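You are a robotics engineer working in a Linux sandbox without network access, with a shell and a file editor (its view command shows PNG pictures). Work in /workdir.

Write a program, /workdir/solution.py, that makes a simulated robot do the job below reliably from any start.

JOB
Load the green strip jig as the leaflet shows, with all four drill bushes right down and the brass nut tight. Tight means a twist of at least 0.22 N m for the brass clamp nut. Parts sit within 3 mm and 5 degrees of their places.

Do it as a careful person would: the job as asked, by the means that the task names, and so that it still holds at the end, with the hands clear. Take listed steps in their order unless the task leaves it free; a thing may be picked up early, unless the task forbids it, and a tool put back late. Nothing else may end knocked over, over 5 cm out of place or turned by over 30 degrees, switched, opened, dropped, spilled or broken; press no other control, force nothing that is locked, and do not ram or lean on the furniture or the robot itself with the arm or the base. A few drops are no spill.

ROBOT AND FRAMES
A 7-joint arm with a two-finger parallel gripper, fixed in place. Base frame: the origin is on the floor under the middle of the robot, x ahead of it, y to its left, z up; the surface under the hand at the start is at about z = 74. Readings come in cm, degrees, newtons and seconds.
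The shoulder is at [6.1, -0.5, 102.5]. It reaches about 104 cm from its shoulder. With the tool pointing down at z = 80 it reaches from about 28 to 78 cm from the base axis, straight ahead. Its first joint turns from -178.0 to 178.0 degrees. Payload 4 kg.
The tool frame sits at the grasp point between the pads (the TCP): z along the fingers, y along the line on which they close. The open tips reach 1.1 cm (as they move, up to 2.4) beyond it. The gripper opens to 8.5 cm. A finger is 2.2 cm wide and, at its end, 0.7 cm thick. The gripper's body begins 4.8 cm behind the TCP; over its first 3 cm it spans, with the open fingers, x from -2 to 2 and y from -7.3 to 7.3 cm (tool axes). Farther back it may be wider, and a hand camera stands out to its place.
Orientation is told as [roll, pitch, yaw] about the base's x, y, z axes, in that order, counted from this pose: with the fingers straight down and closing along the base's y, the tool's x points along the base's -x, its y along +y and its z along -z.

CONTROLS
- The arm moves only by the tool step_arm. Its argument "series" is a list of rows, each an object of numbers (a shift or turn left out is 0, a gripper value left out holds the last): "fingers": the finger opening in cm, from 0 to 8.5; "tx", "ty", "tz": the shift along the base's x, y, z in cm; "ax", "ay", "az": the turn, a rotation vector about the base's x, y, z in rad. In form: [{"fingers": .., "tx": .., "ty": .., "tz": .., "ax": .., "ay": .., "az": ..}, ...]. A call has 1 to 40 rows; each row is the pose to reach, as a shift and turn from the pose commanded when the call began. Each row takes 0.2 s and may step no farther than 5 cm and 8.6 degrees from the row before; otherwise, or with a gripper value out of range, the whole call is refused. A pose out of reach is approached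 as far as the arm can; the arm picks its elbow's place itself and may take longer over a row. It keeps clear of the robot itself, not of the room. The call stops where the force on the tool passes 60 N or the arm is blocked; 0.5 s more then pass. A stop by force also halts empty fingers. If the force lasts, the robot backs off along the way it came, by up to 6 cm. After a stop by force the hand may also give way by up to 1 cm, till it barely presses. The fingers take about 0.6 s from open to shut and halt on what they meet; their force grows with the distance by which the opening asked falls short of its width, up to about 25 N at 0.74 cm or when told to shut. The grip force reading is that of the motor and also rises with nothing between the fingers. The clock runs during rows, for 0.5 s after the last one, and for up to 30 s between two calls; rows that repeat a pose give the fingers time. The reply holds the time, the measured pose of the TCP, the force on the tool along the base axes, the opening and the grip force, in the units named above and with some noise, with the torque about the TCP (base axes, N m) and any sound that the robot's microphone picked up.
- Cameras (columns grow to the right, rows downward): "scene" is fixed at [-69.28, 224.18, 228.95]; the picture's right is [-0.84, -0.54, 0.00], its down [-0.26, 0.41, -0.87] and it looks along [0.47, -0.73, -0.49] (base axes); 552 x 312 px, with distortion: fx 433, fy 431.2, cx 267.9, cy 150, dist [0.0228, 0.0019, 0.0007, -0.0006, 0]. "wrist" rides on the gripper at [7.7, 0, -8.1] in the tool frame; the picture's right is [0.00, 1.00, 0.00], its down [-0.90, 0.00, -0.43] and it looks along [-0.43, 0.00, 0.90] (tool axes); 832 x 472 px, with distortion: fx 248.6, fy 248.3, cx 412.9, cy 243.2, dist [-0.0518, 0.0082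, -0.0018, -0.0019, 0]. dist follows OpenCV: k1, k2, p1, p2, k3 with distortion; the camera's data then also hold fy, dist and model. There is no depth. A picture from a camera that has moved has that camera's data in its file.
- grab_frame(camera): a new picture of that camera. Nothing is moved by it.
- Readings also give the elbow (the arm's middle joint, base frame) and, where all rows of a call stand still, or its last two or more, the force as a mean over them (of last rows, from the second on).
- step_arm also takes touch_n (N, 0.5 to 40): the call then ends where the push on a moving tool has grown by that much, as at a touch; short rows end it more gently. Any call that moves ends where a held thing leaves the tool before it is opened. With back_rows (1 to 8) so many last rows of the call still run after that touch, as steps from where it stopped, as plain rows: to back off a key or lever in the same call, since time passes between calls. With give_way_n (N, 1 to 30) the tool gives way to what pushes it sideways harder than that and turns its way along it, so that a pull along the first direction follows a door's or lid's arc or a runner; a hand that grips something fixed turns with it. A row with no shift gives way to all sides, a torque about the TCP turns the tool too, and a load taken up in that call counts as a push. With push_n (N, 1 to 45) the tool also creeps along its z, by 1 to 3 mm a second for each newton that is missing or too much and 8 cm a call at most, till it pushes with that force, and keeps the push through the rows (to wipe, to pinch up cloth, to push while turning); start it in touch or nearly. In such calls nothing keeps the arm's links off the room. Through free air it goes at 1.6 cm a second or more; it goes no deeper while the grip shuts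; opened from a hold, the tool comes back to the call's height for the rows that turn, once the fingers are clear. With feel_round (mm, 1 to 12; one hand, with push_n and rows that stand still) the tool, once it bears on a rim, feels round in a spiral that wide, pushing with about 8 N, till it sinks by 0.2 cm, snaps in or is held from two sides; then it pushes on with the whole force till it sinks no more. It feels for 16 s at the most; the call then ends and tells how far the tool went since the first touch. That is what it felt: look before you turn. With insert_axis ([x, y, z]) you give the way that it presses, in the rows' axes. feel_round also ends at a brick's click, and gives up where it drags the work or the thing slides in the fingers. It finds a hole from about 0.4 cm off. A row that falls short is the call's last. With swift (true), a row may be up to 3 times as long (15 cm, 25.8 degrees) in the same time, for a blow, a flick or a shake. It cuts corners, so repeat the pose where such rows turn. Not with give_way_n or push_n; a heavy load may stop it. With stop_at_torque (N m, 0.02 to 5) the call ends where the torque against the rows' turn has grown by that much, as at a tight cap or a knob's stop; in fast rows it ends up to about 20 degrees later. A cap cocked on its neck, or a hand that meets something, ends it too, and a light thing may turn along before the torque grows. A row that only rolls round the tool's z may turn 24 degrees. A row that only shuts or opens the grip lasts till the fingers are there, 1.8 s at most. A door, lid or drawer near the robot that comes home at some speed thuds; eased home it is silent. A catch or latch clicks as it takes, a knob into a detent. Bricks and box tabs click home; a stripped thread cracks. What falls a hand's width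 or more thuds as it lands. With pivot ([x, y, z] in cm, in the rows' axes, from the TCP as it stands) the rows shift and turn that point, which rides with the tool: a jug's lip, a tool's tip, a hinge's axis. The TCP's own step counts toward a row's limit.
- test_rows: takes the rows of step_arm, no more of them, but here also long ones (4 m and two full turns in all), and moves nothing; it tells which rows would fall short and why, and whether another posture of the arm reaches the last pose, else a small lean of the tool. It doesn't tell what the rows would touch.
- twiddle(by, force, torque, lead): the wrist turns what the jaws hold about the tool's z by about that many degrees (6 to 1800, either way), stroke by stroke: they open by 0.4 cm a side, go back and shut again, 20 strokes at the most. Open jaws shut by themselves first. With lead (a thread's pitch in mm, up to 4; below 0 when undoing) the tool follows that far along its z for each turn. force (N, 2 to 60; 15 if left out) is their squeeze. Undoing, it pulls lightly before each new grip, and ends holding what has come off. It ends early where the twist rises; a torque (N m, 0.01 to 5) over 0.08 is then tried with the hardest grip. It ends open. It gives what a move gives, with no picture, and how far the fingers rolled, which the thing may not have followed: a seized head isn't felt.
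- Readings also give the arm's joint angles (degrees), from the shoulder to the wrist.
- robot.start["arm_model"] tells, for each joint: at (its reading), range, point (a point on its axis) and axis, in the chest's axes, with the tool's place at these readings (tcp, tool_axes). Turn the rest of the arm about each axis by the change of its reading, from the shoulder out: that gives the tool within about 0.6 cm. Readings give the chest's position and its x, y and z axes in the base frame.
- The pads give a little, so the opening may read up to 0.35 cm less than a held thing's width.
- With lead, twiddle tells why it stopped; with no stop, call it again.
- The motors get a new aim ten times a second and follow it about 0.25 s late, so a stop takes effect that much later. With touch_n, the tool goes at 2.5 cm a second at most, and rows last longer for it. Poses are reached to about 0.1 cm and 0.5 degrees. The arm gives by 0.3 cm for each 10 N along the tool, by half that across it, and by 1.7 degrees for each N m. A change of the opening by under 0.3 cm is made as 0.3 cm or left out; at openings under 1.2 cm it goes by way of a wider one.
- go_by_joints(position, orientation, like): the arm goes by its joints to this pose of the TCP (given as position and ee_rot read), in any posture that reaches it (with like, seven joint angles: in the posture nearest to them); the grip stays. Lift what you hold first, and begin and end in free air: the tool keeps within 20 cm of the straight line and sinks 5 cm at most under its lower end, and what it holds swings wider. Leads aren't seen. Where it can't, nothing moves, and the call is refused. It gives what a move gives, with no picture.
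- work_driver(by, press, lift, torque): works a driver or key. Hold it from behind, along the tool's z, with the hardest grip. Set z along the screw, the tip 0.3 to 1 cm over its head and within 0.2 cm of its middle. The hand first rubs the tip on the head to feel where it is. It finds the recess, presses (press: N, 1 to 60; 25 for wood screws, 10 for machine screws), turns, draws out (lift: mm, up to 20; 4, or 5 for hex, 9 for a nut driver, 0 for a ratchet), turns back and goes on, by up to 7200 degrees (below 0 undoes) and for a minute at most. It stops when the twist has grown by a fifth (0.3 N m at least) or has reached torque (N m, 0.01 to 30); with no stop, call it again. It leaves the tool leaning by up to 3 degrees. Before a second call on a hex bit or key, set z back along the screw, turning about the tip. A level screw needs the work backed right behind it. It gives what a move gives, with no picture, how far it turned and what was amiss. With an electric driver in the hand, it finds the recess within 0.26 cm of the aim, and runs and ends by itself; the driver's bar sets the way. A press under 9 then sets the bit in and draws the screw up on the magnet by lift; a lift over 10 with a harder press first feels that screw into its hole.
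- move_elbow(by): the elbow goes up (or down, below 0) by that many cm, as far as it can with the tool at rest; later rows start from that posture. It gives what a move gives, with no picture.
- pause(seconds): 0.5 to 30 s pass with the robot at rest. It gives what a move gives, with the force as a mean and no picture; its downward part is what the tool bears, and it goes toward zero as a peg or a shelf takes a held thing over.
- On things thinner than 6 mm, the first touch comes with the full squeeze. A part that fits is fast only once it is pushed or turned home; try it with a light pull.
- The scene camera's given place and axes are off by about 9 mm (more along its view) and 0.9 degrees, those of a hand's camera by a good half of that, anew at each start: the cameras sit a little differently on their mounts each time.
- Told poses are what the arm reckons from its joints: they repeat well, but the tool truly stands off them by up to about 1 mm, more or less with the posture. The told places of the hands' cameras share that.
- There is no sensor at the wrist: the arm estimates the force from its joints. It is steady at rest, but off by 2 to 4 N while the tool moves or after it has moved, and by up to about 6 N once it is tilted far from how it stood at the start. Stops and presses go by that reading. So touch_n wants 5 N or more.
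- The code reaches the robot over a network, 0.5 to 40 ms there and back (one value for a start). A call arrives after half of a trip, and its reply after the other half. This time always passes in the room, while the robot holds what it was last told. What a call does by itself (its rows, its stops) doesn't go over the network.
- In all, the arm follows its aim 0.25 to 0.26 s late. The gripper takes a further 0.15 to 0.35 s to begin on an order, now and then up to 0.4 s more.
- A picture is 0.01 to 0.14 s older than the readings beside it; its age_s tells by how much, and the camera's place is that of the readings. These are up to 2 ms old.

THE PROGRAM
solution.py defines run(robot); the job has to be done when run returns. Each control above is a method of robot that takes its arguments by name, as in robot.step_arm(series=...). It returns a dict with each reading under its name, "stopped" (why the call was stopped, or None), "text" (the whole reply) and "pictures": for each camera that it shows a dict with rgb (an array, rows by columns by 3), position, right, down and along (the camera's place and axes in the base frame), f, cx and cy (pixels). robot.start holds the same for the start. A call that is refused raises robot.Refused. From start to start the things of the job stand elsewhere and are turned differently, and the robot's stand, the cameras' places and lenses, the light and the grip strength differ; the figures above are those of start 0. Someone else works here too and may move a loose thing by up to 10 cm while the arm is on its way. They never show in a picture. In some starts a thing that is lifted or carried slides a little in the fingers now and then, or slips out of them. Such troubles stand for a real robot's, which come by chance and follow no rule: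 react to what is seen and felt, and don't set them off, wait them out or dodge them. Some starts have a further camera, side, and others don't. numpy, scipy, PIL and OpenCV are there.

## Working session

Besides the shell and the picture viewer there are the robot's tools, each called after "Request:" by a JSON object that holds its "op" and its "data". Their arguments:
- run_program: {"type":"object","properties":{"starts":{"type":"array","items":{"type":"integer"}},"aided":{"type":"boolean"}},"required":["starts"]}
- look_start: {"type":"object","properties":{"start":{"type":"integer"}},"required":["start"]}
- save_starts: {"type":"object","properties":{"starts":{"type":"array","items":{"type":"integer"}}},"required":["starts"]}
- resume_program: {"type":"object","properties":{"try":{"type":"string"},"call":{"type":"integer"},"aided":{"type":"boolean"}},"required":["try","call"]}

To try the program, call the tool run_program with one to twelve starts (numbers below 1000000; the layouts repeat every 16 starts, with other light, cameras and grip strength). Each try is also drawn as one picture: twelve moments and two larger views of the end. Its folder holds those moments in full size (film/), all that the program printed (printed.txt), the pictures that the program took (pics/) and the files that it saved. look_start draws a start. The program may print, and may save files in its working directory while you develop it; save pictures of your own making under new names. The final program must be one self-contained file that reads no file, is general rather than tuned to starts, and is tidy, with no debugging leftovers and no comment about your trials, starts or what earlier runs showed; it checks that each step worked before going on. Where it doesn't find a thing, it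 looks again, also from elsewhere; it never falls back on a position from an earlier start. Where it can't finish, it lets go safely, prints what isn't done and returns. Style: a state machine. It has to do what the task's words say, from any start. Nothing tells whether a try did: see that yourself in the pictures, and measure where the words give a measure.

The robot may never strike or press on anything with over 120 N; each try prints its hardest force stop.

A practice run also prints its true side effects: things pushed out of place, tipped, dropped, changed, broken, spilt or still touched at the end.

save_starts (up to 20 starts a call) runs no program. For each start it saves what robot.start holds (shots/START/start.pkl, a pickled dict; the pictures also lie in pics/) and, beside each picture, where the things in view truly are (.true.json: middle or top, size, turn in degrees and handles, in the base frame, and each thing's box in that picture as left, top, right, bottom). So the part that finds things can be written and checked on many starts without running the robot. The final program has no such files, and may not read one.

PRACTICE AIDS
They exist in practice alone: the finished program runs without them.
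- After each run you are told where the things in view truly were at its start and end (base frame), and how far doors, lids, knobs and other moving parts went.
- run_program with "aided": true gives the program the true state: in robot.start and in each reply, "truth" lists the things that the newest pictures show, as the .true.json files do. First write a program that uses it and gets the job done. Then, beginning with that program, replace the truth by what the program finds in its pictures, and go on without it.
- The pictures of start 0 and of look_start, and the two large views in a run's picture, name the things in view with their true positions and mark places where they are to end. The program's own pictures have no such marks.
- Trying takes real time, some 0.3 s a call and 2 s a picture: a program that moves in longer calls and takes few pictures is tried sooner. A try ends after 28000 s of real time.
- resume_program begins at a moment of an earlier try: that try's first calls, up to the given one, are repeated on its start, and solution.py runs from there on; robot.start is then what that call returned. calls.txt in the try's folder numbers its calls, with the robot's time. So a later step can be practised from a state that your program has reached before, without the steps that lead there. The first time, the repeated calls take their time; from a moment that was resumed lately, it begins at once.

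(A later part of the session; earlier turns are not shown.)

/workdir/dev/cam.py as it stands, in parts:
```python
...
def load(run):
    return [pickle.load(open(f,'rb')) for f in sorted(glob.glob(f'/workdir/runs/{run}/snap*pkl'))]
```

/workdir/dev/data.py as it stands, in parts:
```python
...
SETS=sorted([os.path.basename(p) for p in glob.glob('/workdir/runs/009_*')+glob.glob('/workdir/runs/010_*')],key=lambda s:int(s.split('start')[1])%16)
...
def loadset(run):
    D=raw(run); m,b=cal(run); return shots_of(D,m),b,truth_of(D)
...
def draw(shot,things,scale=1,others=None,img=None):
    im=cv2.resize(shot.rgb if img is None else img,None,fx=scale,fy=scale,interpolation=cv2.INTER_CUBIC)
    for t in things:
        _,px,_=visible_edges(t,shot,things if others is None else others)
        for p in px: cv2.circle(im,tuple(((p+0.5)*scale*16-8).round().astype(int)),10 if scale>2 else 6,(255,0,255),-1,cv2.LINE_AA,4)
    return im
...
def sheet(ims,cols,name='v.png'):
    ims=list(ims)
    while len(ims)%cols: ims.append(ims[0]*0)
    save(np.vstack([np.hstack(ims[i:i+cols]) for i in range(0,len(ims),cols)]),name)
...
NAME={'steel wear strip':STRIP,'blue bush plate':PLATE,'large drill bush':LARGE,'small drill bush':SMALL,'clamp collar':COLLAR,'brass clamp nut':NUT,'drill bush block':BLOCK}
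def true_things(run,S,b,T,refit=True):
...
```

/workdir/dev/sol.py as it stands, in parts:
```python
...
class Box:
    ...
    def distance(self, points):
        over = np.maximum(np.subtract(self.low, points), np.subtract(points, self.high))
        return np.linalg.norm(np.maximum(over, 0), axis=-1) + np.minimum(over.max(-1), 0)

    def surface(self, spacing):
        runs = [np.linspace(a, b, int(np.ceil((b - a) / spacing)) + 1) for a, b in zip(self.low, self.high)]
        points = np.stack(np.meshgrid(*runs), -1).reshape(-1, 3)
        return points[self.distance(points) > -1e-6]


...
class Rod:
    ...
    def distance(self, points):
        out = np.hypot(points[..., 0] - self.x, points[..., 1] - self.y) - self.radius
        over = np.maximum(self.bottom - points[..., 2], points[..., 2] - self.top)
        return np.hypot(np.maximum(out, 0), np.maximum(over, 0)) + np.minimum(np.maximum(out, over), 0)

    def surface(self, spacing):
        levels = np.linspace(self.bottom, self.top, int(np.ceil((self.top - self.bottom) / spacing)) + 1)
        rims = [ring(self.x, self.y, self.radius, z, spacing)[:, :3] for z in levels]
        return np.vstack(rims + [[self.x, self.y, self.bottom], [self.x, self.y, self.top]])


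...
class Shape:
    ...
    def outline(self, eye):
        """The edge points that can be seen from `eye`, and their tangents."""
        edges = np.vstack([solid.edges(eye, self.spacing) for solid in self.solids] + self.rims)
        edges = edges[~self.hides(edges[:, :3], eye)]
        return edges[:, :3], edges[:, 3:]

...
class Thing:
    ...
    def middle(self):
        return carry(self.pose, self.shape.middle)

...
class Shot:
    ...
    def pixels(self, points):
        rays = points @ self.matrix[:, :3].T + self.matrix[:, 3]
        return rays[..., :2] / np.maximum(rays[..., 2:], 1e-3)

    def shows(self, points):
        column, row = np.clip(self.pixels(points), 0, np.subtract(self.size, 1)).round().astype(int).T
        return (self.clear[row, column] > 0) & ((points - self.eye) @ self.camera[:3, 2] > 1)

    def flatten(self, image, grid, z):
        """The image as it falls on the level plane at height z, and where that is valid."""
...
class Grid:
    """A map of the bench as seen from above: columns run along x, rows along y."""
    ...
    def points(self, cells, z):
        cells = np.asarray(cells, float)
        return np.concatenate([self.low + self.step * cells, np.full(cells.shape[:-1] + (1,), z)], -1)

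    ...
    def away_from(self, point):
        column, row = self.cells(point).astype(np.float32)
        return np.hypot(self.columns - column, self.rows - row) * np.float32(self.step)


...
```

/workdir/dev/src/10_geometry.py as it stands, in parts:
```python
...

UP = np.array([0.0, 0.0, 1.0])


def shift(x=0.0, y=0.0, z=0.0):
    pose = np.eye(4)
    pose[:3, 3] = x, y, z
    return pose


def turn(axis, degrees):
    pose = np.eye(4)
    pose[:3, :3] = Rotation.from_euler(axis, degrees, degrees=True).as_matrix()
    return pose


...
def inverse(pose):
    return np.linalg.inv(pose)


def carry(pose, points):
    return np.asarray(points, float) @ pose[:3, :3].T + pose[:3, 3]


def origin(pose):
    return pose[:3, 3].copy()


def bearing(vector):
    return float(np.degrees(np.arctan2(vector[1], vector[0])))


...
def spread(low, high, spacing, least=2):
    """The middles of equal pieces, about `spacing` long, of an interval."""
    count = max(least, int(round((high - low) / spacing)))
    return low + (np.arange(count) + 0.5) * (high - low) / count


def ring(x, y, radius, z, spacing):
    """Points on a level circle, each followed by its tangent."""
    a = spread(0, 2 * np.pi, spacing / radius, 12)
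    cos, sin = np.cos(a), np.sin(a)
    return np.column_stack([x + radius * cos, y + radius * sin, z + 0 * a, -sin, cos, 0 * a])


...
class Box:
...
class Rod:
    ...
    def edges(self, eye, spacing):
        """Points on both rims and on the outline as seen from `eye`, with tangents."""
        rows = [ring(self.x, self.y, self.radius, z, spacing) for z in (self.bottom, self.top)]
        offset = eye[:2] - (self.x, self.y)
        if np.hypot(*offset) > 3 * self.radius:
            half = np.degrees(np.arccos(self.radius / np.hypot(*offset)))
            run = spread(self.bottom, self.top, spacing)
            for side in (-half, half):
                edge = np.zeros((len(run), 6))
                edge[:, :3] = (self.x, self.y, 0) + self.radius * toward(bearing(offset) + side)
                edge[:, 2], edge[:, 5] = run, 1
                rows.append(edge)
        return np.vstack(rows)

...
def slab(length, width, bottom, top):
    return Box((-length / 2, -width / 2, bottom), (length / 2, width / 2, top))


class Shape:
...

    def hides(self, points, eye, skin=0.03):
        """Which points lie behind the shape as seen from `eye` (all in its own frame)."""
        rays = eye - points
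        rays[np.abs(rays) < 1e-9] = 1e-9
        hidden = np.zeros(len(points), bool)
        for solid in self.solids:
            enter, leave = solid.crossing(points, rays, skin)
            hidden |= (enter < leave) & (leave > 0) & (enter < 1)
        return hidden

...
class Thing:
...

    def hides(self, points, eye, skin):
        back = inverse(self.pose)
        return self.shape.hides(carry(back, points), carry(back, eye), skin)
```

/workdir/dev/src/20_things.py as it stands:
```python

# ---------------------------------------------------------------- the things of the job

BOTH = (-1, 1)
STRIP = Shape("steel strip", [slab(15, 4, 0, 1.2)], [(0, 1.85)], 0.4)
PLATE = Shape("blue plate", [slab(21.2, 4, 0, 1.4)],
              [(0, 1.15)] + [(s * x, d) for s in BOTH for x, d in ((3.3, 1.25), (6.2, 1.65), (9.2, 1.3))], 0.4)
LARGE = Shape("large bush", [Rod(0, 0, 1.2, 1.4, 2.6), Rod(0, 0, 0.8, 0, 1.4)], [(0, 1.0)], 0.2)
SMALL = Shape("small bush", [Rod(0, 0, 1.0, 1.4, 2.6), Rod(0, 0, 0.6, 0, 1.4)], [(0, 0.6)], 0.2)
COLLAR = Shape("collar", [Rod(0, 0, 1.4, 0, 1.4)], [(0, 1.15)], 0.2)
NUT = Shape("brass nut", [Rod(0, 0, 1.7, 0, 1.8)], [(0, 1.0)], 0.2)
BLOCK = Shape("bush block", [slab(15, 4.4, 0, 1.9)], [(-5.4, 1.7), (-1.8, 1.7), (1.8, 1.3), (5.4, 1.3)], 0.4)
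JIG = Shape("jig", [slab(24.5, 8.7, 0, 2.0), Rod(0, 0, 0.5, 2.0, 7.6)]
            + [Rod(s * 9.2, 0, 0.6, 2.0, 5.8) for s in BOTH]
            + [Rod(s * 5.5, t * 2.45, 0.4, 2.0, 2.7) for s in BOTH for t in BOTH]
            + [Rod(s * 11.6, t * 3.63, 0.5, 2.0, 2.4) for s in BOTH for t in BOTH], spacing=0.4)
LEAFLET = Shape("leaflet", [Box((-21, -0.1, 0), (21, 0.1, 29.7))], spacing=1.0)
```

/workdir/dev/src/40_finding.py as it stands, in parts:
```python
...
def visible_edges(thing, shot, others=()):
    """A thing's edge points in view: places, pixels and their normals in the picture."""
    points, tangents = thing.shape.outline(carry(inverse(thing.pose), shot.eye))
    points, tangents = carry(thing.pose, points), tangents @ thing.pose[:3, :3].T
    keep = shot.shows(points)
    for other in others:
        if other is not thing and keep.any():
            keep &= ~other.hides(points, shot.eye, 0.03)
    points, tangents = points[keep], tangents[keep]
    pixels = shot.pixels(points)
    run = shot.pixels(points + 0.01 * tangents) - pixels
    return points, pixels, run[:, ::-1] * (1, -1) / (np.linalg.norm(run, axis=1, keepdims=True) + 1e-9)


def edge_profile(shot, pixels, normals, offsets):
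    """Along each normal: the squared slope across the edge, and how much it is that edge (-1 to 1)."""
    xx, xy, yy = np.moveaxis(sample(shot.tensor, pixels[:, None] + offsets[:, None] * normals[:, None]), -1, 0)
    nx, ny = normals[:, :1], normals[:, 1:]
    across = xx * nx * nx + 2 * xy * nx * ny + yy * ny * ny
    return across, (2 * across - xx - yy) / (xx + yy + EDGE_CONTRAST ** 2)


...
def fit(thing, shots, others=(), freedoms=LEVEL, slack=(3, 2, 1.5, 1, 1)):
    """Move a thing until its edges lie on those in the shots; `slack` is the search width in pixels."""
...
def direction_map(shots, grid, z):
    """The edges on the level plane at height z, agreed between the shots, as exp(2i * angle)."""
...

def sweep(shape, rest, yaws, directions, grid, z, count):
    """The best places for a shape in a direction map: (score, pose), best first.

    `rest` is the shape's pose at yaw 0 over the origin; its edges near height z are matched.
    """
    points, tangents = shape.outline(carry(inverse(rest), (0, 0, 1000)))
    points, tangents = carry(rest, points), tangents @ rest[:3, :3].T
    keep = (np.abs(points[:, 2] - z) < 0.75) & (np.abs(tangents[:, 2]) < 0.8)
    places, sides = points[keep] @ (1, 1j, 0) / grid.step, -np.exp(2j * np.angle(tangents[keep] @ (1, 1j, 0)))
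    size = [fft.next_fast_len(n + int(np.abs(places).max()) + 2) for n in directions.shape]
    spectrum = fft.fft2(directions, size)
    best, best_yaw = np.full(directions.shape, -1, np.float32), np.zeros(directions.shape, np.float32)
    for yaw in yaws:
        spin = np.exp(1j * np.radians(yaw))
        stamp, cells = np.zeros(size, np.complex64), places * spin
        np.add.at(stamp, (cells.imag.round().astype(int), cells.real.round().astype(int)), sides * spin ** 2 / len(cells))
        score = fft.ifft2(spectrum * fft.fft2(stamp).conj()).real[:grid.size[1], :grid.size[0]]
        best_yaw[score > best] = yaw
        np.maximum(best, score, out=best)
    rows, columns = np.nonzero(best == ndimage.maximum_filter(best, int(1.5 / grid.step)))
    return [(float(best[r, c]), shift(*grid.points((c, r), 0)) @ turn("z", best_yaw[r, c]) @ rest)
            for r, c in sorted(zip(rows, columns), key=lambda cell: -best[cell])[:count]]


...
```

View /workdir/dev/v.png

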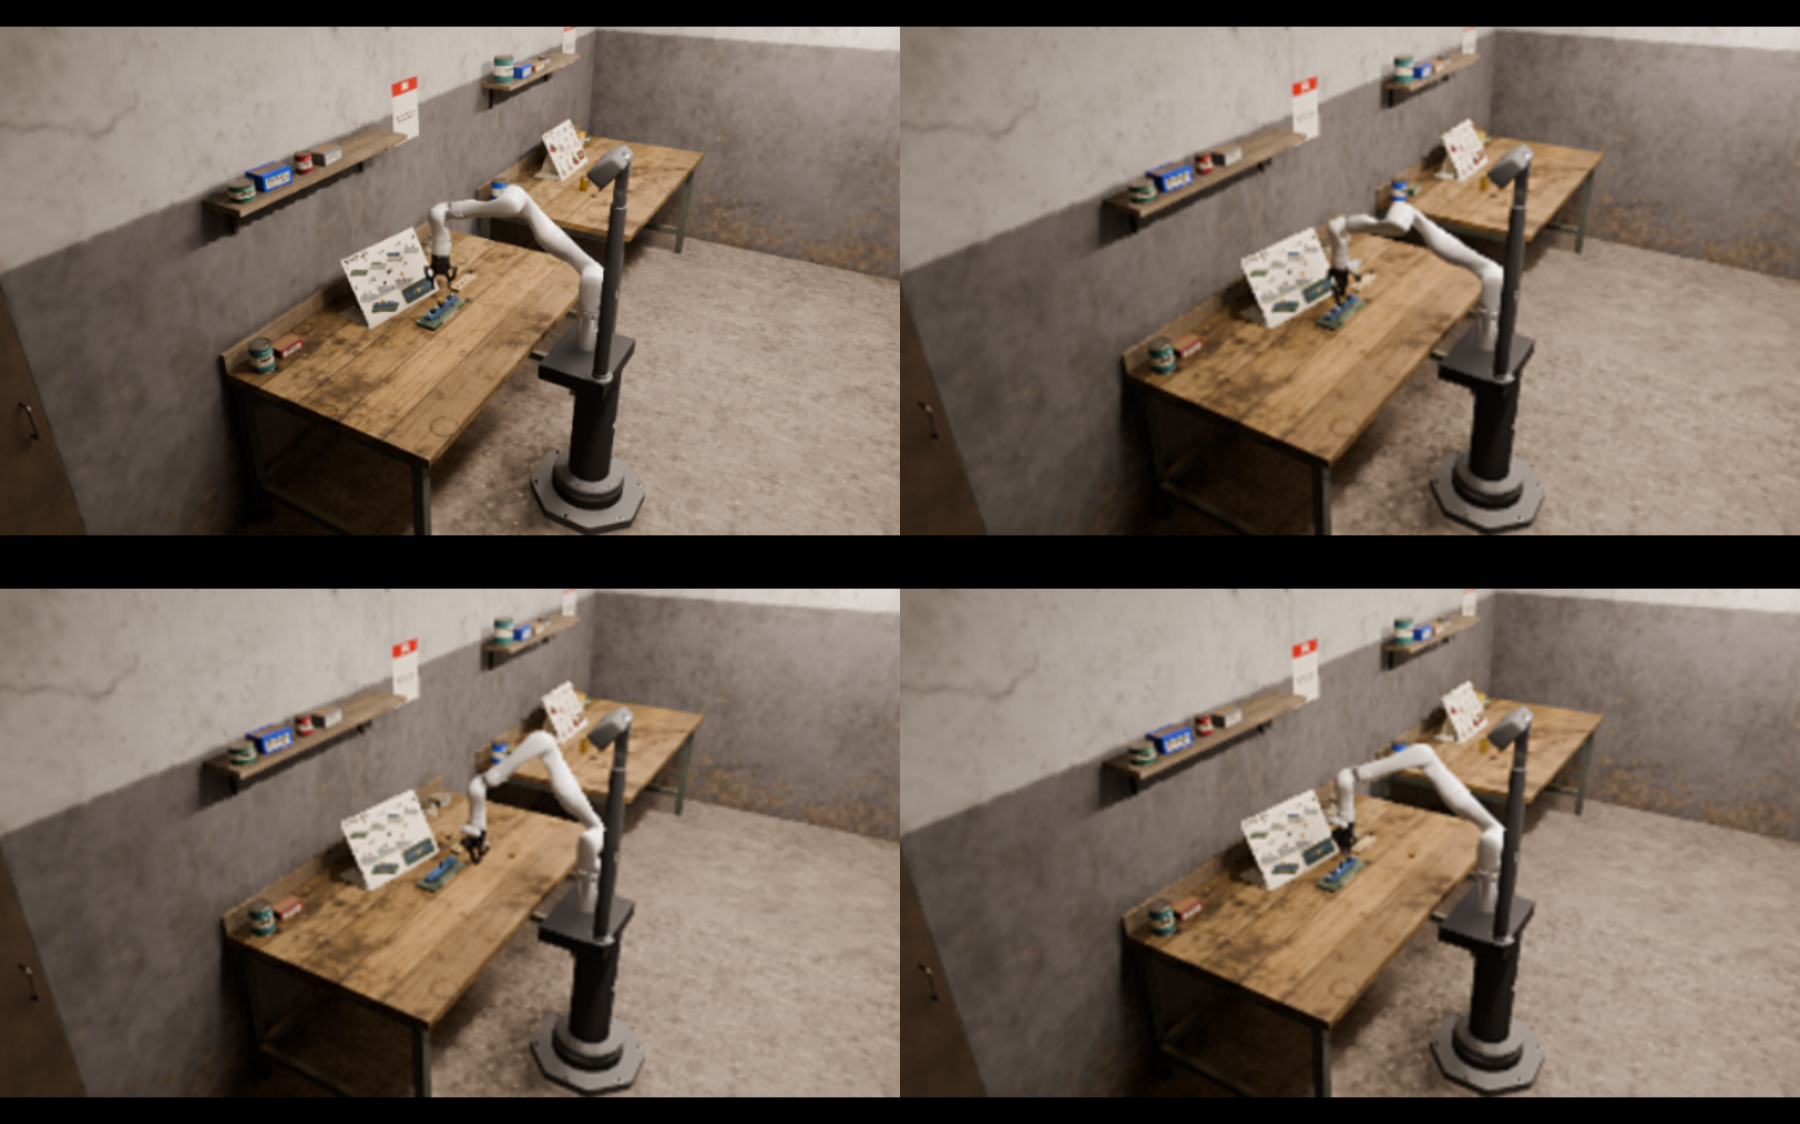

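```bash
cd /workdir/dev
python3 - <<'E'
s=open('src/10_geometry.py').read()
s=s.replace('''        rows = [ring(self.x, self.y, self.radius, z, spacing) for z in (self.bottom, self.top)]
''','''        rows = [ring(self.x, self.y, self.radius - BEVEL, z, spacing) for z in (self.bottom + BEVEL, self.top - BEVEL)]
''').replace('''UP = np.array([0.0, 0.0, 1.0])
''','''UP = np.array([0.0, 0.0, 1.0])
BEVEL = 0.035    # how far inside a sharp rim the edge of a chamfered one is seen
''').replace("def hides(self, points, eye, skin=0.03):","def hides(self, points, eye, skin=BEVEL + 0.01):")
s=s.replace('''    def hides(self, points, eye, skin):
        back = inverse(self.pose)
        return self.shape.hides(carry(back, points), carry(back, eye), skin)''','''    def hides(self, points, eye):
        back = inverse(self.pose)
        return self.shape.hides(carry(back, points), carry(back, eye))''')
open('src/10_geometry.py','w').write(s)
s=open('src/20_things.py').read()
s=s.replace('[(0, 0.6)], 0.2)','[(0, 0.5)], 0.2)').replace('[(0, 1.15)], 0.2)','[(0, 1.12)], 0.2)').replace('[Rod(0, 0, 1.7, 0, 1.8)]','[Rod(0, 0, 1.7, 0.6, 1.8), Rod(0, 0, 1.1, 0, 0.6)]')
s=s.replace('Box((-21, -0.1, 0), (21, 0.1, 29.7))','slab(0.2, 42, 0, 29.7)')
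s+="LEAFLET_LEAN = 27\n\n"
open('src/20_things.py','w').write(s.replace('\n\nLEAFLET_LEAN','\nLEAFLET_LEAN'))
s=open('src/40_finding.py').read()
s=s.replace("other.hides(points, shot.eye, 0.03)","other.hides(points, shot.eye)")
i=s.index('def sweep(')
s=s[:i]+'''def sweep(image, grid, places, stamp, yaws, count):
    """Slide and turn a stamp over a map.  Returns the best (score, pose), best first.

    The stamp's values stand at `places` (x + iy); complex values are directions and turn with it.
    """
    places = places / grid.step
    size = [fft.next_fast_len(n + int(np.abs(places).max()) + 2) for n in image.shape]
    spectrum = fft.fft2(image, size)
    best, best_yaw = np.full(image.shape, -1, np.float32), np.zeros(image.shape, np.float32)
    for yaw in yaws:
        spin = np.exp(1j * np.radians(yaw))
        kernel, cells = np.zeros(size, np.complex64), (places * spin).round()
        np.add.at(kernel, (cells.imag.astype(int), cells.real.astype(int)),
                  stamp * spin ** 2 if np.iscomplexobj(stamp) else stamp)
        score = fft.ifft2(spectrum * fft.fft2(kernel).conj()).real[:grid.size[1], :grid.size[0]]
        best_yaw[score > best] = yaw
        np.maximum(best, score, out=best)
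    rows, columns = np.nonzero(best == ndimage.maximum_filter(best, int(1.5 / grid.step)))
    return [(float(best[r, c]), shift(*grid.points((c, r), 0)) @ turn("z", best_yaw[r, c]))
            for r, c in sorted(zip(rows, columns), key=lambda cell: -best[cell])[:count]]


def resting(shape, tilt):
    """The pose of a shape that rests on z = 0, its middle over the origin and its top tilted toward x."""
    pose = turn("y", tilt) @ shift(*-shape.middle)
    return shift(z=-carry(pose, shape.surface)[:, 2].min()) @ pose


def find_leaflet(shots, bench, foot):
    """The leaflet, by the step from wood to paper along its lower edge; `foot` is the robot's."""
    eyes = np.array([shot.eye for shot in shots])
    grid = Grid(eyes.min(0) - 55, eyes.max(0) + 55, 0.5)
    maps = [shot.flatten(cv2.blur(shot.tones[..., 0] - 2 * shot.tones[..., 1], (3, 3)), grid, bench) for shot in shots]
    seen = sum(valid.astype(np.float32) for _, valid in maps)
    paleness = sum(flat * valid for flat, valid in maps) / np.maximum(seen, 1)
    wood = np.median(paleness[(seen > 0) & (grid.away_from(eyes.mean(0)) < 20)])
    paleness = np.clip(paleness - wood, -0.3, 0.7) * (seen > 0)
    width = LEAFLET.width / 2
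    paper = (spread(0, 3, 0.5)[:, None] + 1j * spread(-width, width, 0.5)).ravel()
    around = (spread(-3, 3, 0.5)[:, None] + 1j * spread(-width - 4, width + 4, 0.5)).ravel()
    around = around[(around.real < 0) | (np.abs(around.imag) > width + 1)]
    stamp = np.concatenate([np.full(len(paper), 1 / len(paper)), np.full(len(around), -1 / len(around))])
    yaws = bearing(eyes.mean(0) - foot) + np.arange(-80, 81, 2)
    guesses = sweep(paleness, grid, np.concatenate([paper, around]), stamp, yaws, 4)
    found = max((fit(Thing(LEAFLET, shift(z=bench) @ pose @ turn("y", LEAFLET_LEAN)), shots, slack=(9, 6, 4, 3, 2, 1.5))
                 for _, pose in guesses), key=lambda thing: thing.score)
    return found

'''
open('src/40_finding.py','w').write(s)
E
cat > t5.py <<'E'
from data import *
ims=[]; LF={}
for run in SETS:
    S,b,T=loadset(run); t=time.time()
    L=find_leaflet(S[:3],b,np.array([6,0,0])); t=time.time()-t
    L6=fit(L,S[:9],freedoms=np.eye(6),slack=(3,2,2,1.5,1,1))
    LF[run]=L.pose
    print(run,round(t,1),round(L.score,2),origin(L.pose).round(1),round(bearing(L.axis)),'|',round(L6.score,2),(origin(L6.pose)-origin(L.pose)).round(2),round(L6.tilt,1),[(x['centre'],x['yaw']) for x in T if 'leaf' in x['name']][:1])
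    ims.append(cv2.resize(draw(S[1],[L]),None,fx=.56,fy=.56,interpolation=cv2.INTER_AREA))
sheet(ims,4); pickle.dump(LF,open('leaf.pkl','wb'))
E
python3 t5.py
```

```text
010_start16 0.2 0.81 [81.3 13.1 73.9] -9 | 0.87 [-0.23  0.1   0.48] 30.0 [([90.6, 11.8, 87.3], -99.0)]
010_start17 0.2 0.5 [80.7 24.9 74. ] -7 | 0.62 [-0.19 -0.01  0.26] 30.4 [([89.9, 22.3, 87.3], -97.0)]
010_start18 0.1 0.83 [80.9 20.8 74. ] 6 | 0.87 [-0.18  0.01  0.29] 28.2 [([90.2, 21.8, 87.3], -84.0)]
010_start19 0.2 0.82 [83.9 31.5 74.1] 12 | 0.86 [ 0.05  0.   -0.04] 26.2 [([93.2, 33.4, 87.3], -78.0)]
009_start4 0.1 0.84 [82.1  4.8 74.1] -1 | 0.88 [-0.21  0.03  0.41] 29.4 [([91.5, 4.6, 87.3], -91.0)]
009_start5 0.2 0.77 [92.  -3.3 74.1] 2 | 0.82 [ 0.33  0.05 -0.33] 21.9 [([101.5, -3.0, 87.3], -88.0)]
010_start22 0.2 0.83 [81.4 15.9 74. ] -3 | 0.88 [-0.16  0.01  0.28] 29.0 [([91.0, 15.5, 87.3], -93.0)]
009_start7 0.2 0.79 [ 48.  -68.8  74.1] -90 | 0.84 [-0.04  0.22  0.2 ] 29.4 [([48.1, -78.2, 87.3], -180.0)]
009_start8 0.1 0.85 [82.5 11.2 74. ] -1 | 0.89 [-0.17 -0.03  0.33] 29.1 [([92.0, 11.0, 87.3], -91.0)]
010_start25 0.2 0.83 [78.8  3.  74.1] 16 | 0.89 [-0.18 -0.07  0.35] 29.1 [([87.8, 5.7, 87.3], -74.0)]
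010_start26 0.2 0.84 [82.5 11.3 74.1] -6 | 0.86 [-0.18  0.05  0.31] 29.0 [([91.9, 10.5, 87.3], -96.0)]
009_start11 0.2 0.8 [76.8 30.3 74. ] 15 | 0.86 [-0.16 -0.07  0.27] 28.2 [([85.7, 32.8, 87.3], -75.0)]
010_start28 0.1 0.82 [81.2 18.9 74. ] -8 | 0.86 [-0.18 -0.04  0.23] 29.3 [([90.5, 17.6, 87.3], -98.0)]
009_start13 0.1 0.83 [76.6 22.5 74. ] 1 | 0.89 [-0.19 -0.06  0.4 ] 29.6 [([86.1, 22.7, 87.3], -89.0)]
010_start30 0.1 0.81 [85.3 20.8 74.1] -1 | 0.86 [-0.11 -0.01  0.14] 27.5 [([94.6, 20.6, 87.3], -91.0)]
010_start31 0.1 0.83 [80.5  2.  74. ] 8 | 0.86 [-0.19 -0.1   0.4 ] 28.9 [([89.8, 3.2, 87.3], -82.0)]
```

View /workdir/dev/v.png

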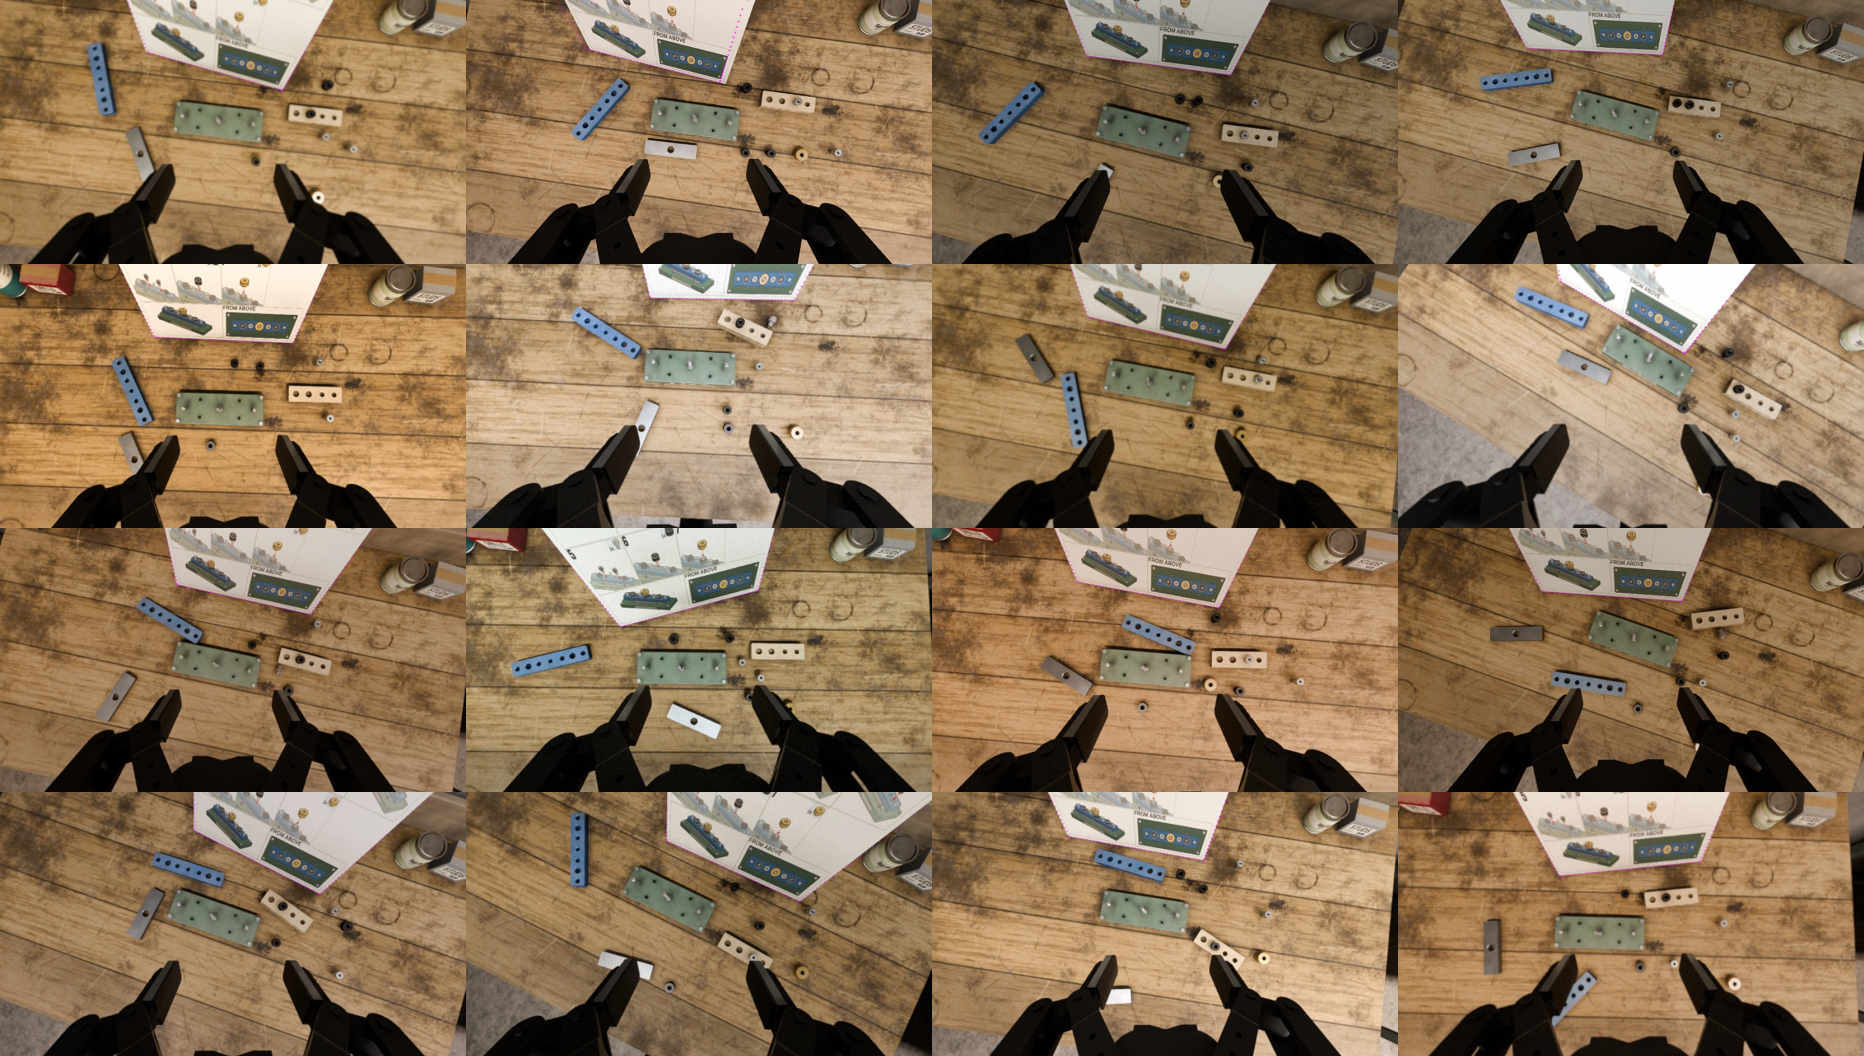

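```bash
cd /workdir/dev
python3 - <<'E'
s=open('src/20_things.py').read()
s=s.replace("LEAFLET_LEAN = 27\n",'LEAFLET_STAND = shift(z=0.3) @ turn("y", 29)\n')
open('src/20_things.py','w').write(s)
s=open('src/40_finding.py').read()
i=s.index("    found = max((fit(Thing(LEAFLET")
s=s[:i]+'''    return max((fit(Thing(LEAFLET, shift(z=bench) @ pose @ shift(y=aside) @ LEAFLET_STAND), shots, slack=(9, 6, 4, 3, 2, 1.5))
                for _, pose in guesses for aside in (-2, 0, 2)), key=lambda thing: thing.score)


def guesses_for(shape, tilt, maps, grid, floor, count):
    """Where the edges seen from above suggest a shape that rests at this tilt on the level `floor`."""
    rest = resting(shape, tilt)
    level = shape.height if tilt % 180 == 0 else carry(rest, shape.middle)[2]
    points, tangents = shape.outline(carry(inverse(rest), (0, 0, 1000)))
    points, tangents = carry(rest, points), tangents @ rest[:3, :3].T
    keep = (np.abs(points[:, 2] - level) < 0.75) & (np.abs(tangents[:, 2]) < 0.8)
    sides = -np.exp(2j * np.angle(tangents[keep] @ (1, 1j, 0))) / keep.sum()
    if shape.round:
        yaws = [0] if tilt % 180 == 0 else range(0, 360, 15)
    else:
        yaws = np.arange(0, 360 if shape is BLOCK else 180, 45 / shape.length)
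    found = sweep(maps(round((floor + level) * 4) / 4), grid, points[keep] @ (1, 1j, 0), sides, yaws, count)
    return [Thing(shape, shift(z=floor) @ pose @ rest, score) for score, pose in found]

'''
s=s.replace('''def guesses_for(shape, tilt, maps, grid, floor, count):
    """Where the edges seen from above suggest a shape that rests at this tilt on the level `floor`."""
    rest = resting(shape, tilt)
    level = shape.height if tilt % 180 == 0 else carry(rest, shape.middle)[2]
''','''def guesses_for(shape, tilt, maps, grid, floor, count):
    """Where the edges seen from above suggest a shape that rests at this tilt on the level `floor`."""
    rest = resting(shape, tilt)
    level = shape.height if tilt % 180 == 0 else carry(rest, shape.middle)[2]
    level = 2.0 if shape is JIG else level
''')
open('src/40_finding.py','w').write(s)
E
cat > t6.py <<'E'
from data import *
import functools
def sharp(t,S,others=(),w=0.8):
    tot=n=0; off=np.arange(-2.5,2.6,0.5)
    for s in S:
        p,px,nr=visible_edges(t,s,others)
        if len(p)<1: continue
        ac,m=edge_profile(s,px,nr,off); pk=(ac[:,1:-1]>ac[:,:-2])&(ac[:,1:-1]>=ac[:,2:])
        k=(20/np.linalg.norm(s.eye-t.middle))**2
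        tot+=k*(np.where(pk,np.maximum(m[:,1:-1],0),0)*np.exp(-0.5*(off[1:-1]/w)**2)).max(1).sum(); n+=k*len(p)
    return tot/(n+10)
def shade(t,S):
    out=[];W=[]
    for s in S:
        P=t.surface
        if s.shows(P).mean()<0.9: continue
        px=s.pixels(P); lo=np.maximum(px.min(0)-12,0).astype(int); hi=np.minimum(px.max(0)+13,s.size).astype(int)
        m=np.zeros((hi-lo)[::-1],np.uint8)
        for so in t.shape.solids: cv2.fillConvexPoly(m,cv2.convexHull((s.pixels(carry(t.pose,so.surface(0.4)))-lo).round().astype(np.int32)),1)
        T=s.tones[lo[1]:hi[1],lo[0]:hi[0]]; ins=T[cv2.erode(m,np.ones((3,3)))>0]; 
        if len(ins)<10: continue
        bg=np.median(s.tones[:300:8,200:640:8].reshape(-1,3),0)
        out.append(np.r_[np.median(ins,0)-bg]); W.append(1)
    return np.median(out,0) if out else np.full(3,np.nan)
RESTS={LARGE:(0,180,90,73),SMALL:(0,180,90,73),COLLAR:(0,90),NUT:(0,180,90)}
if __name__=='__main__':
  R=[]
  for run in SETS:
    S,b,T=loadset(run); S=S[3:13]
    eyes=np.array([s.eye for s in S]); g=Grid(eyes.min(0)-[12,20,0],eyes.max(0)+20,0.125)
    maps=functools.cache(lambda z:direction_map(S,g,z))
    th=true_things(run,S,b,T); big=[t for t in th if not t.shape.round]+[Thing(LEAFLET,pickle.load(open('leaf.pkl','rb'))[run])]
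    for sh,tilts in RESTS.items():
        for tilt in tilts:
            k=0
            for q in guesses_for(sh,tilt,maps,g,b,60):
                if min(o.distance(q.surface).min() for o in big)<-0.15 or np.mean([big[-1].hides(q.middle[None],s.eye)[0] for s in S])>0.5: continue
                k+=1
                if k>12: break
                t=fit(q,S,big)
                near=[x for x in T if x['name'] in NAME and NAME[x['name']].round and np.hypot(*(t.middle-x['centre'])[:2])<2.2]
                ok=bool(near) and NAME[near[0]['name']] is sh and abs(near[0]['tilt']-tilt)<8 and np.linalg.norm(t.middle-near[0]['centre'])<0.5
                R.append((run,sh.name,tilt,k,'T' if ok else ('N' if near else 'B'),q.score,t.score,sharp(t,S,big),shade(t,S),t.middle,(near[0]['name'],tuple(near[0]['centre'])) if near else None))
  pickle.dump(R,open('R.pkl','wb'))
E
time python3 t6.py; cat > t7.py <<'E'
import pickle,numpy as np
R=pickle.load(open('/workdir/dev/R.pkl','rb'))
np.set_printoptions(precision=2,suppress=True,linewidth=200)
for key in sorted({(r[1],r[2]) for r in R}):
    for c in 'TNB':
        x=[r for r in R if (r[1],r[2])==key and r[4]==c]
        if not x: continue
        f=(lambda a:np.nanpercentile(a,[0,50,100],axis=0)) if c=='T' else (lambda a:np.nanpercentile(a,[50,95,100],axis=0))
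        a=f(np.array([r[5:8] for r in x])).T
        print(key,c,len(x),'sw',a[0],'A',a[1],'B',a[2],('rank %d shade '%max(r[3] for r in x)+' '.join(map(str,np.nanpercentile([r[8] for r in x],[0,50,100],axis=0).T))) if c=='T' else '')
for k in (6,7):
    m=[]
    for r in R:
        if r[4]=='T':
            o=max([q for q in R if q[0]==r[0] and q[10]==r[10] and q[4]=='N'],key=lambda q:q[k],default=None)
            if o: m.append((round(r[k]-o[k],2),r[0][4:],r[1],r[2],o[1],o[2]))
    print(sorted(m)[:8])
E
python3 t7.py
```

```text
('brass nut', 0) T 16 sw [0.69 0.79 0.86] A [0.68 0.74 0.79] B [0.47 0.57 0.61] rank 1 shade [-0.2   0.12  0.43] [-0.38  0.01  0.35] [-0.04  0.03  0.15]
('brass nut', 0) N 74 sw [0.25 0.41 0.45] A [0.21 0.37 0.4 ] B [0.17 0.24 0.29] 
('brass nut', 0) B 102 sw [0.2  0.22 0.28] A [0.14 0.22 0.24] B [0.15 0.18 0.22] 
('brass nut', 90) N 92 sw [0.42 0.53 0.56] A [0.15 0.25 0.51] B [0.15 0.18 0.35] 
('brass nut', 90) B 100 sw [0.34 0.38 0.45] A [0.07 0.2  0.29] B [0.13 0.22 0.3 ] 
('brass nut', 180) N 85 sw [0.38 0.46 0.51] A [0.23 0.51 0.56] B [0.2  0.3  0.32] 
('brass nut', 180) B 107 sw [0.16 0.18 0.21] A [0.12 0.18 0.21] B [0.13 0.16 0.19] 
('collar', 0) T 16 sw [0.71 0.77 0.8 ] A [0.72 0.81 0.83] B [0.49 0.64 0.71] rank 1 shade [-1.1  -0.87 -0.59] [-0.4  -0.3  -0.19] [-0.08 -0.05 -0.03]
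('collar', 0) N 63 sw [0.4  0.51 0.53] A [0.22 0.46 0.48] B [0.19 0.23 0.25] 
('collar', 0) B 113 sw [0.2  0.23 0.26] A [0.15 0.22 0.27] B [0.15 0.2  0.22] 
('collar', 90) N 96 sw [0.43 0.59 0.61] A [0.17 0.32 0.38] B [0.15 0.21 0.3 ] 
('collar', 90) B 92 sw [0.4  0.47 0.49] A [0.12 0.38 0.49] B [0.15 0.33 0.46] 
('large bush', 0) T 23 sw [0.68 0.76 0.84] A [0.66 0.74 0.79] B [0.45 0.58 0.63] rank 3 shade [-1.38 -1.16 -0.94] [-0.39 -0.28 -0.07] [-0.07 -0.06 -0.02]
('large bush', 0) N 60 sw [0.42 0.72 0.75] A [0.28 0.42 0.44] B [0.22 0.26 0.28] 
('large bush', 0) B 109 sw [0.21 0.24 0.25] A [0.1  0.18 0.25] B [0.13 0.18 0.19] 
('large bush', 73) N 56 sw [0.38 0.5  0.51] A [0.17 0.31 0.32] B [0.16 0.21 0.25] 
('large bush', 73) B 133 sw [0.34 0.39 0.43] A [0.09 0.19 0.23] B [0.14 0.2  0.28] 
('large bush', 90) N 81 sw [0.34 0.41 0.46] A [0.14 0.29 0.34] B [0.16 0.21 0.27] 
('large bush', 90) B 110 sw [0.31 0.36 0.39] A [0.09 0.25 0.4 ] B [0.15 0.25 0.37] 
('large bush', 180) N 94 sw [0.55 0.67 0.69] A [0.28 0.4  0.48] B [0.18 0.24 0.28] 
('large bush', 180) B 98 sw [0.26 0.29 0.31] A [0.08 0.16 0.19] B [0.12 0.15 0.19] 
('small bush', 0) T 24 sw [0.63 0.74 0.83] A [0.53 0.61 0.69] B [0.41 0.49 0.59] rank 2 shade [-0.28 -0.1   0.03] [-0.43 -0.26 -0.07] [-0.07 -0.04 -0.02]
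('small bush', 0) N 68 sw [0.28 0.68 0.71] A [0.2  0.58 0.63] B [0.19 0.31 0.33] 
('small bush', 0) B 100 sw [0.22 0.25 0.28] A [0.11 0.17 0.2 ] B [0.13 0.18 0.19] 
('small bush', 73) T 2 sw [0.44 0.45 0.47] A [0.51 0.56 0.62] B [0.44 0.49 0.54] rank 1 shade [-0.21 -0.18 -0.15] [-0.18 -0.18 -0.18] [-0.05 -0.04 -0.03]
('small bush', 73) N 65 sw [0.32 0.38 0.48] A [0.16 0.23 0.27] B [0.15 0.2  0.32] 
('small bush', 73) B 125 sw [0.3  0.33 0.37] A [0.11 0.22 0.29] B [0.14 0.21 0.27] 
('small bush', 90) N 68 sw [0.35 0.43 0.44] A [0.18 0.25 0.34] B [0.16 0.23 0.29] 
('small bush', 90) B 124 sw [0.32 0.37 0.4 ] A [0.14 0.27 0.43] B [0.17 0.29 0.38] 
('small bush', 180) N 93 sw [0.46 0.67 0.76] A [0.24 0.38 0.43] B [0.17 0.23 0.26] 
('small bush', 180) B 99 sw [0.29 0.35 0.4 ] A [0.07 0.19 0.28] B [0.11 0.17 0.2 ] 
[(0.07, 'start22', 'large bush', 0, 'small bush', 0), (0.1, 'start16', 'large bush', 0, 'small bush', 0), (0.12, 'start31', 'large bush', 0, 'small bush', 0), (0.13, 'start17', 'large bush', 0, 'small bush', 0), (0.13, 'start22', 'large bush', 0, 'small bush', 0), (0.14, 'start30', 'large bush', 0, 'small bush', 0), (0.16, 'start7', 'large bush', 0, 'small bush', 0), (0.17, 'start16', 'small bush', 0, 'large bush', 0)]
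[(np.float64(0.13), 'start31', 'large bush', 0, 'small bush', 0), (np.float64(0.14), 'start22', 'large bush', 0, 'small bush', 0), (np.float64(0.17), 'start16', 'large bush', 0, 'small bush', 0), (np.float64(0.17), 'start8', 'small bush', 73, 'small bush', 90), (np.float64(0.18), 'start22', 'large bush', 0, 'small bush', 0), (np.float64(0.18), 'start7', 'small bush', 0, 'large bush', 0), (np.float64(0.19), 'start16', 'small bush', 0, 'large bush', 0), (np.float64(0.19), 'start16', 'small bush', 0, 'large bush', 0)]
real	3m17.434s
user	3m18.583s
sys	0m1.696s
```

```bash
cd /workdir/dev
cat >> src/40_finding.py <<'E'

def relief_map(shots, grid, bench):
    """How much the shots disagree about the bench top: about 1 on bare wood, more where things stand.

    Places that fewer than two shots show get NaN.
    """
    sums, squares = np.zeros((2, *grid.size[::-1], 3), np.float32)
    weights, squared_weights = np.zeros((2, *grid.size[::-1], 1), np.float32)
    for shot in shots:
        flat, valid = shot.flatten(shot.tones, grid, bench)
        height = np.float32(shot.eye[2] - bench)
        valid &= grid.away_from(shot.eye) < 1.6 * height
        if not valid.any():
            continue
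        mask = valid.astype(np.float32)[..., None]
        wide = (int(6 / grid.step),) * 2
        detail = (cv2.GaussianBlur(flat, (0, 0), 0.15 / grid.step)
                  - cv2.blur(flat * mask, wide) / (cv2.blur(mask, wide)[..., None] + np.float32(1e-6)))
        weight = mask * (height / (grid.away_from(shot.eye) ** 2 + height ** 2))[..., None]
        sums += weight * detail
        squares += weight * detail ** 2
        weights += weight
        squared_weights += weight ** 2
    spare = weights ** 2 - squared_weights
    enough = spare[..., 0] > 0.1 * weights[..., 0] ** 2
    relief = np.sqrt(np.maximum((squares * weights - sums ** 2) / (spare + 1e-12), 0).sum(-1))
    return np.where(enough, relief, np.nan)

E
cat > t1.py <<'E'
from data import *
ims=[]
for run in ('009_start8','009_start11','009_start5','010_start16'):
    S,b,T=loadset(run); g=Grid((25,-55),(105,70),0.17); t=time.time()
    r=relief_map(S[:13],g,b); print(time.time()-t,np.nanpercentile(r,[10,25,50,75]))
    im=cv2.applyColorMap(np.clip(np.nan_to_num(r)*1500,0,255).astype(np.uint8),cv2.COLORMAP_TURBO)[...,::-1].copy()
    for x in T:
        if 'small' in x['name']: cv2.circle(im,tuple(g.cells(x['centre']).astype(int)),22,(255,255,255),1)
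    ims.append(im)
sheet(ims,4)
E
python3 t1.py; python3 - <<'E'
import pickle,numpy as np
R=pickle.load(open('/workdir/dev/R.pkl','rb'))
for r in R:
    if r[0]=='009_start5' and r[10] and r[10][1][0]==85.2: print(r[1:8],r[9].round(2))
E
```

```text
0.2773468494415283 [0.00781137 0.01283052 0.02344781 0.06778174]
0.24759626388549805 [0.00789572 0.01310452 0.0239535  0.08092692]
0.22658419609069824 [0.00723002 0.0111304  0.01949909 0.04446281]
0.24364113807678223 [0.00728598 0.01243742 0.02324873 0.07273576]
('large bush', 180, 7, 'N', 0.2574523091316223, 0.08619613829610681, np.float64(0.13399834606765706)) [ 83.5  -17.97  75.4 ]
('large bush', 180, 8, 'N', 0.23091407120227814, 0.13907451930422662, np.float64(0.1750281366356714)) [ 85.4  -17.68  75.4 ]
('large bush', 180, 10, 'N', 0.22372135519981384, 0.05701298367166179, np.float64(0.13786020664078152)) [ 83.89 -16.56  75.4 ]
('large bush', 90, 1, 'N', 0.392911434173584, 0.11526761575152537, np.float64(0.17327985514082955)) [ 84.24 -17.81  75.3 ]
('large bush', 90, 3, 'N', 0.3819507360458374, 0.11157124330953981, np.float64(0.1561911136553963)) [ 84.96 -16.53  75.3 ]
('large bush', 90, 7, 'N', 0.3185611963272095, 0.12801489909448618, np.float64(0.1429444152848433)) [ 85.78 -17.68  75.3 ]
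('large bush', 90, 12, 'N', 0.3021673560142517, 0.06164604500116946, np.float64(0.12672972814607986)) [ 84.49 -15.52  75.3 ]
('large bush', 73, 1, 'N', 0.5130417346954346, 0.1836184869672717, np.float64(0.23388233017021556)) [ 85.08 -17.57  75.23]
('large bush', 73, 4, 'N', 0.3784381151199341, 0.011246990467688114, np.float64(0.15269718177069644)) [ 84.12 -16.64  75.23]
('small bush', 0, 7, 'N', 0.2072601318359375, 0.0805700390644736, np.float64(0.12808904239550897)) [ 83.98 -16.3   75.4 ]
('small bush', 90, 7, 'N', 0.32081347703933716, 0.08170213023011706, np.float64(0.1440474148158501)) [ 84.71 -16.56  75.08]
('small bush', 90, 10, 'N', 0.30131155252456665, 0.08884583621429334, np.float64(0.173867434495527)) [ 84.15 -17.71  75.08]
('small bush', 90, 11, 'N', 0.2982544004917145, 0.08383384764138424, np.float64(0.12158078531870065)) [ 86.03 -17.75  75.08]
('small bush', 73, 1, 'N', 0.47923725843429565, 0.27286852144249696, np.float64(0.31602845855142075)) [ 85.2  -17.46  75.04]
('small bush', 73, 3, 'N', 0.3325154185295105, 0.028515722323879337, np.float64(0.13098666802242742)) [ 84.56 -15.72  75.04]
('collar', 0, 4, 'N', 0.24597379565238953, 0.2304163012546894, np.float64(0.17540164547016626)) [ 85.36 -17.7   74.8 ]
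('collar', 90, 2, 'N', 0.5547252297401428, 0.1487923213077201, np.float64(0.18470989634698196)) [ 84.02 -16.91  75.49]
('collar', 90, 3, 'N', 0.4868159890174866, 0.02671683431955331, np.float64(0.1221679927110502)) [ 85.77 -18.07  75.49]
('brass nut', 0, 3, 'N', 0.260376513004303, 0.30104485209151327, np.float64(0.20687957237657956)) [ 84.86 -17.39  75.  ]
('brass nut', 0, 9, 'N', 0.1779438853263855, 0.1736434727658076, np.float64(0.16365074700536783)) [ 84.52 -15.88  75.  ]
('brass nut', 180, 5, 'N', 0.2187231183052063, 0.25534786153700545, np.float64(0.18181972606545718)) [ 85.54 -17.43  75.  ]
('brass nut', 180, 6, 'N', 0.16912531852722168, 0.11085089950340074, np.float64(0.14856360017313464)) [ 83.64 -17.63  75.  ]
('brass nut', 90, 3, 'N', 0.37791991233825684, 0.19149420085592156, np.float64(0.1601699918541004)) [ 85.06 -16.96  75.8 ]
```

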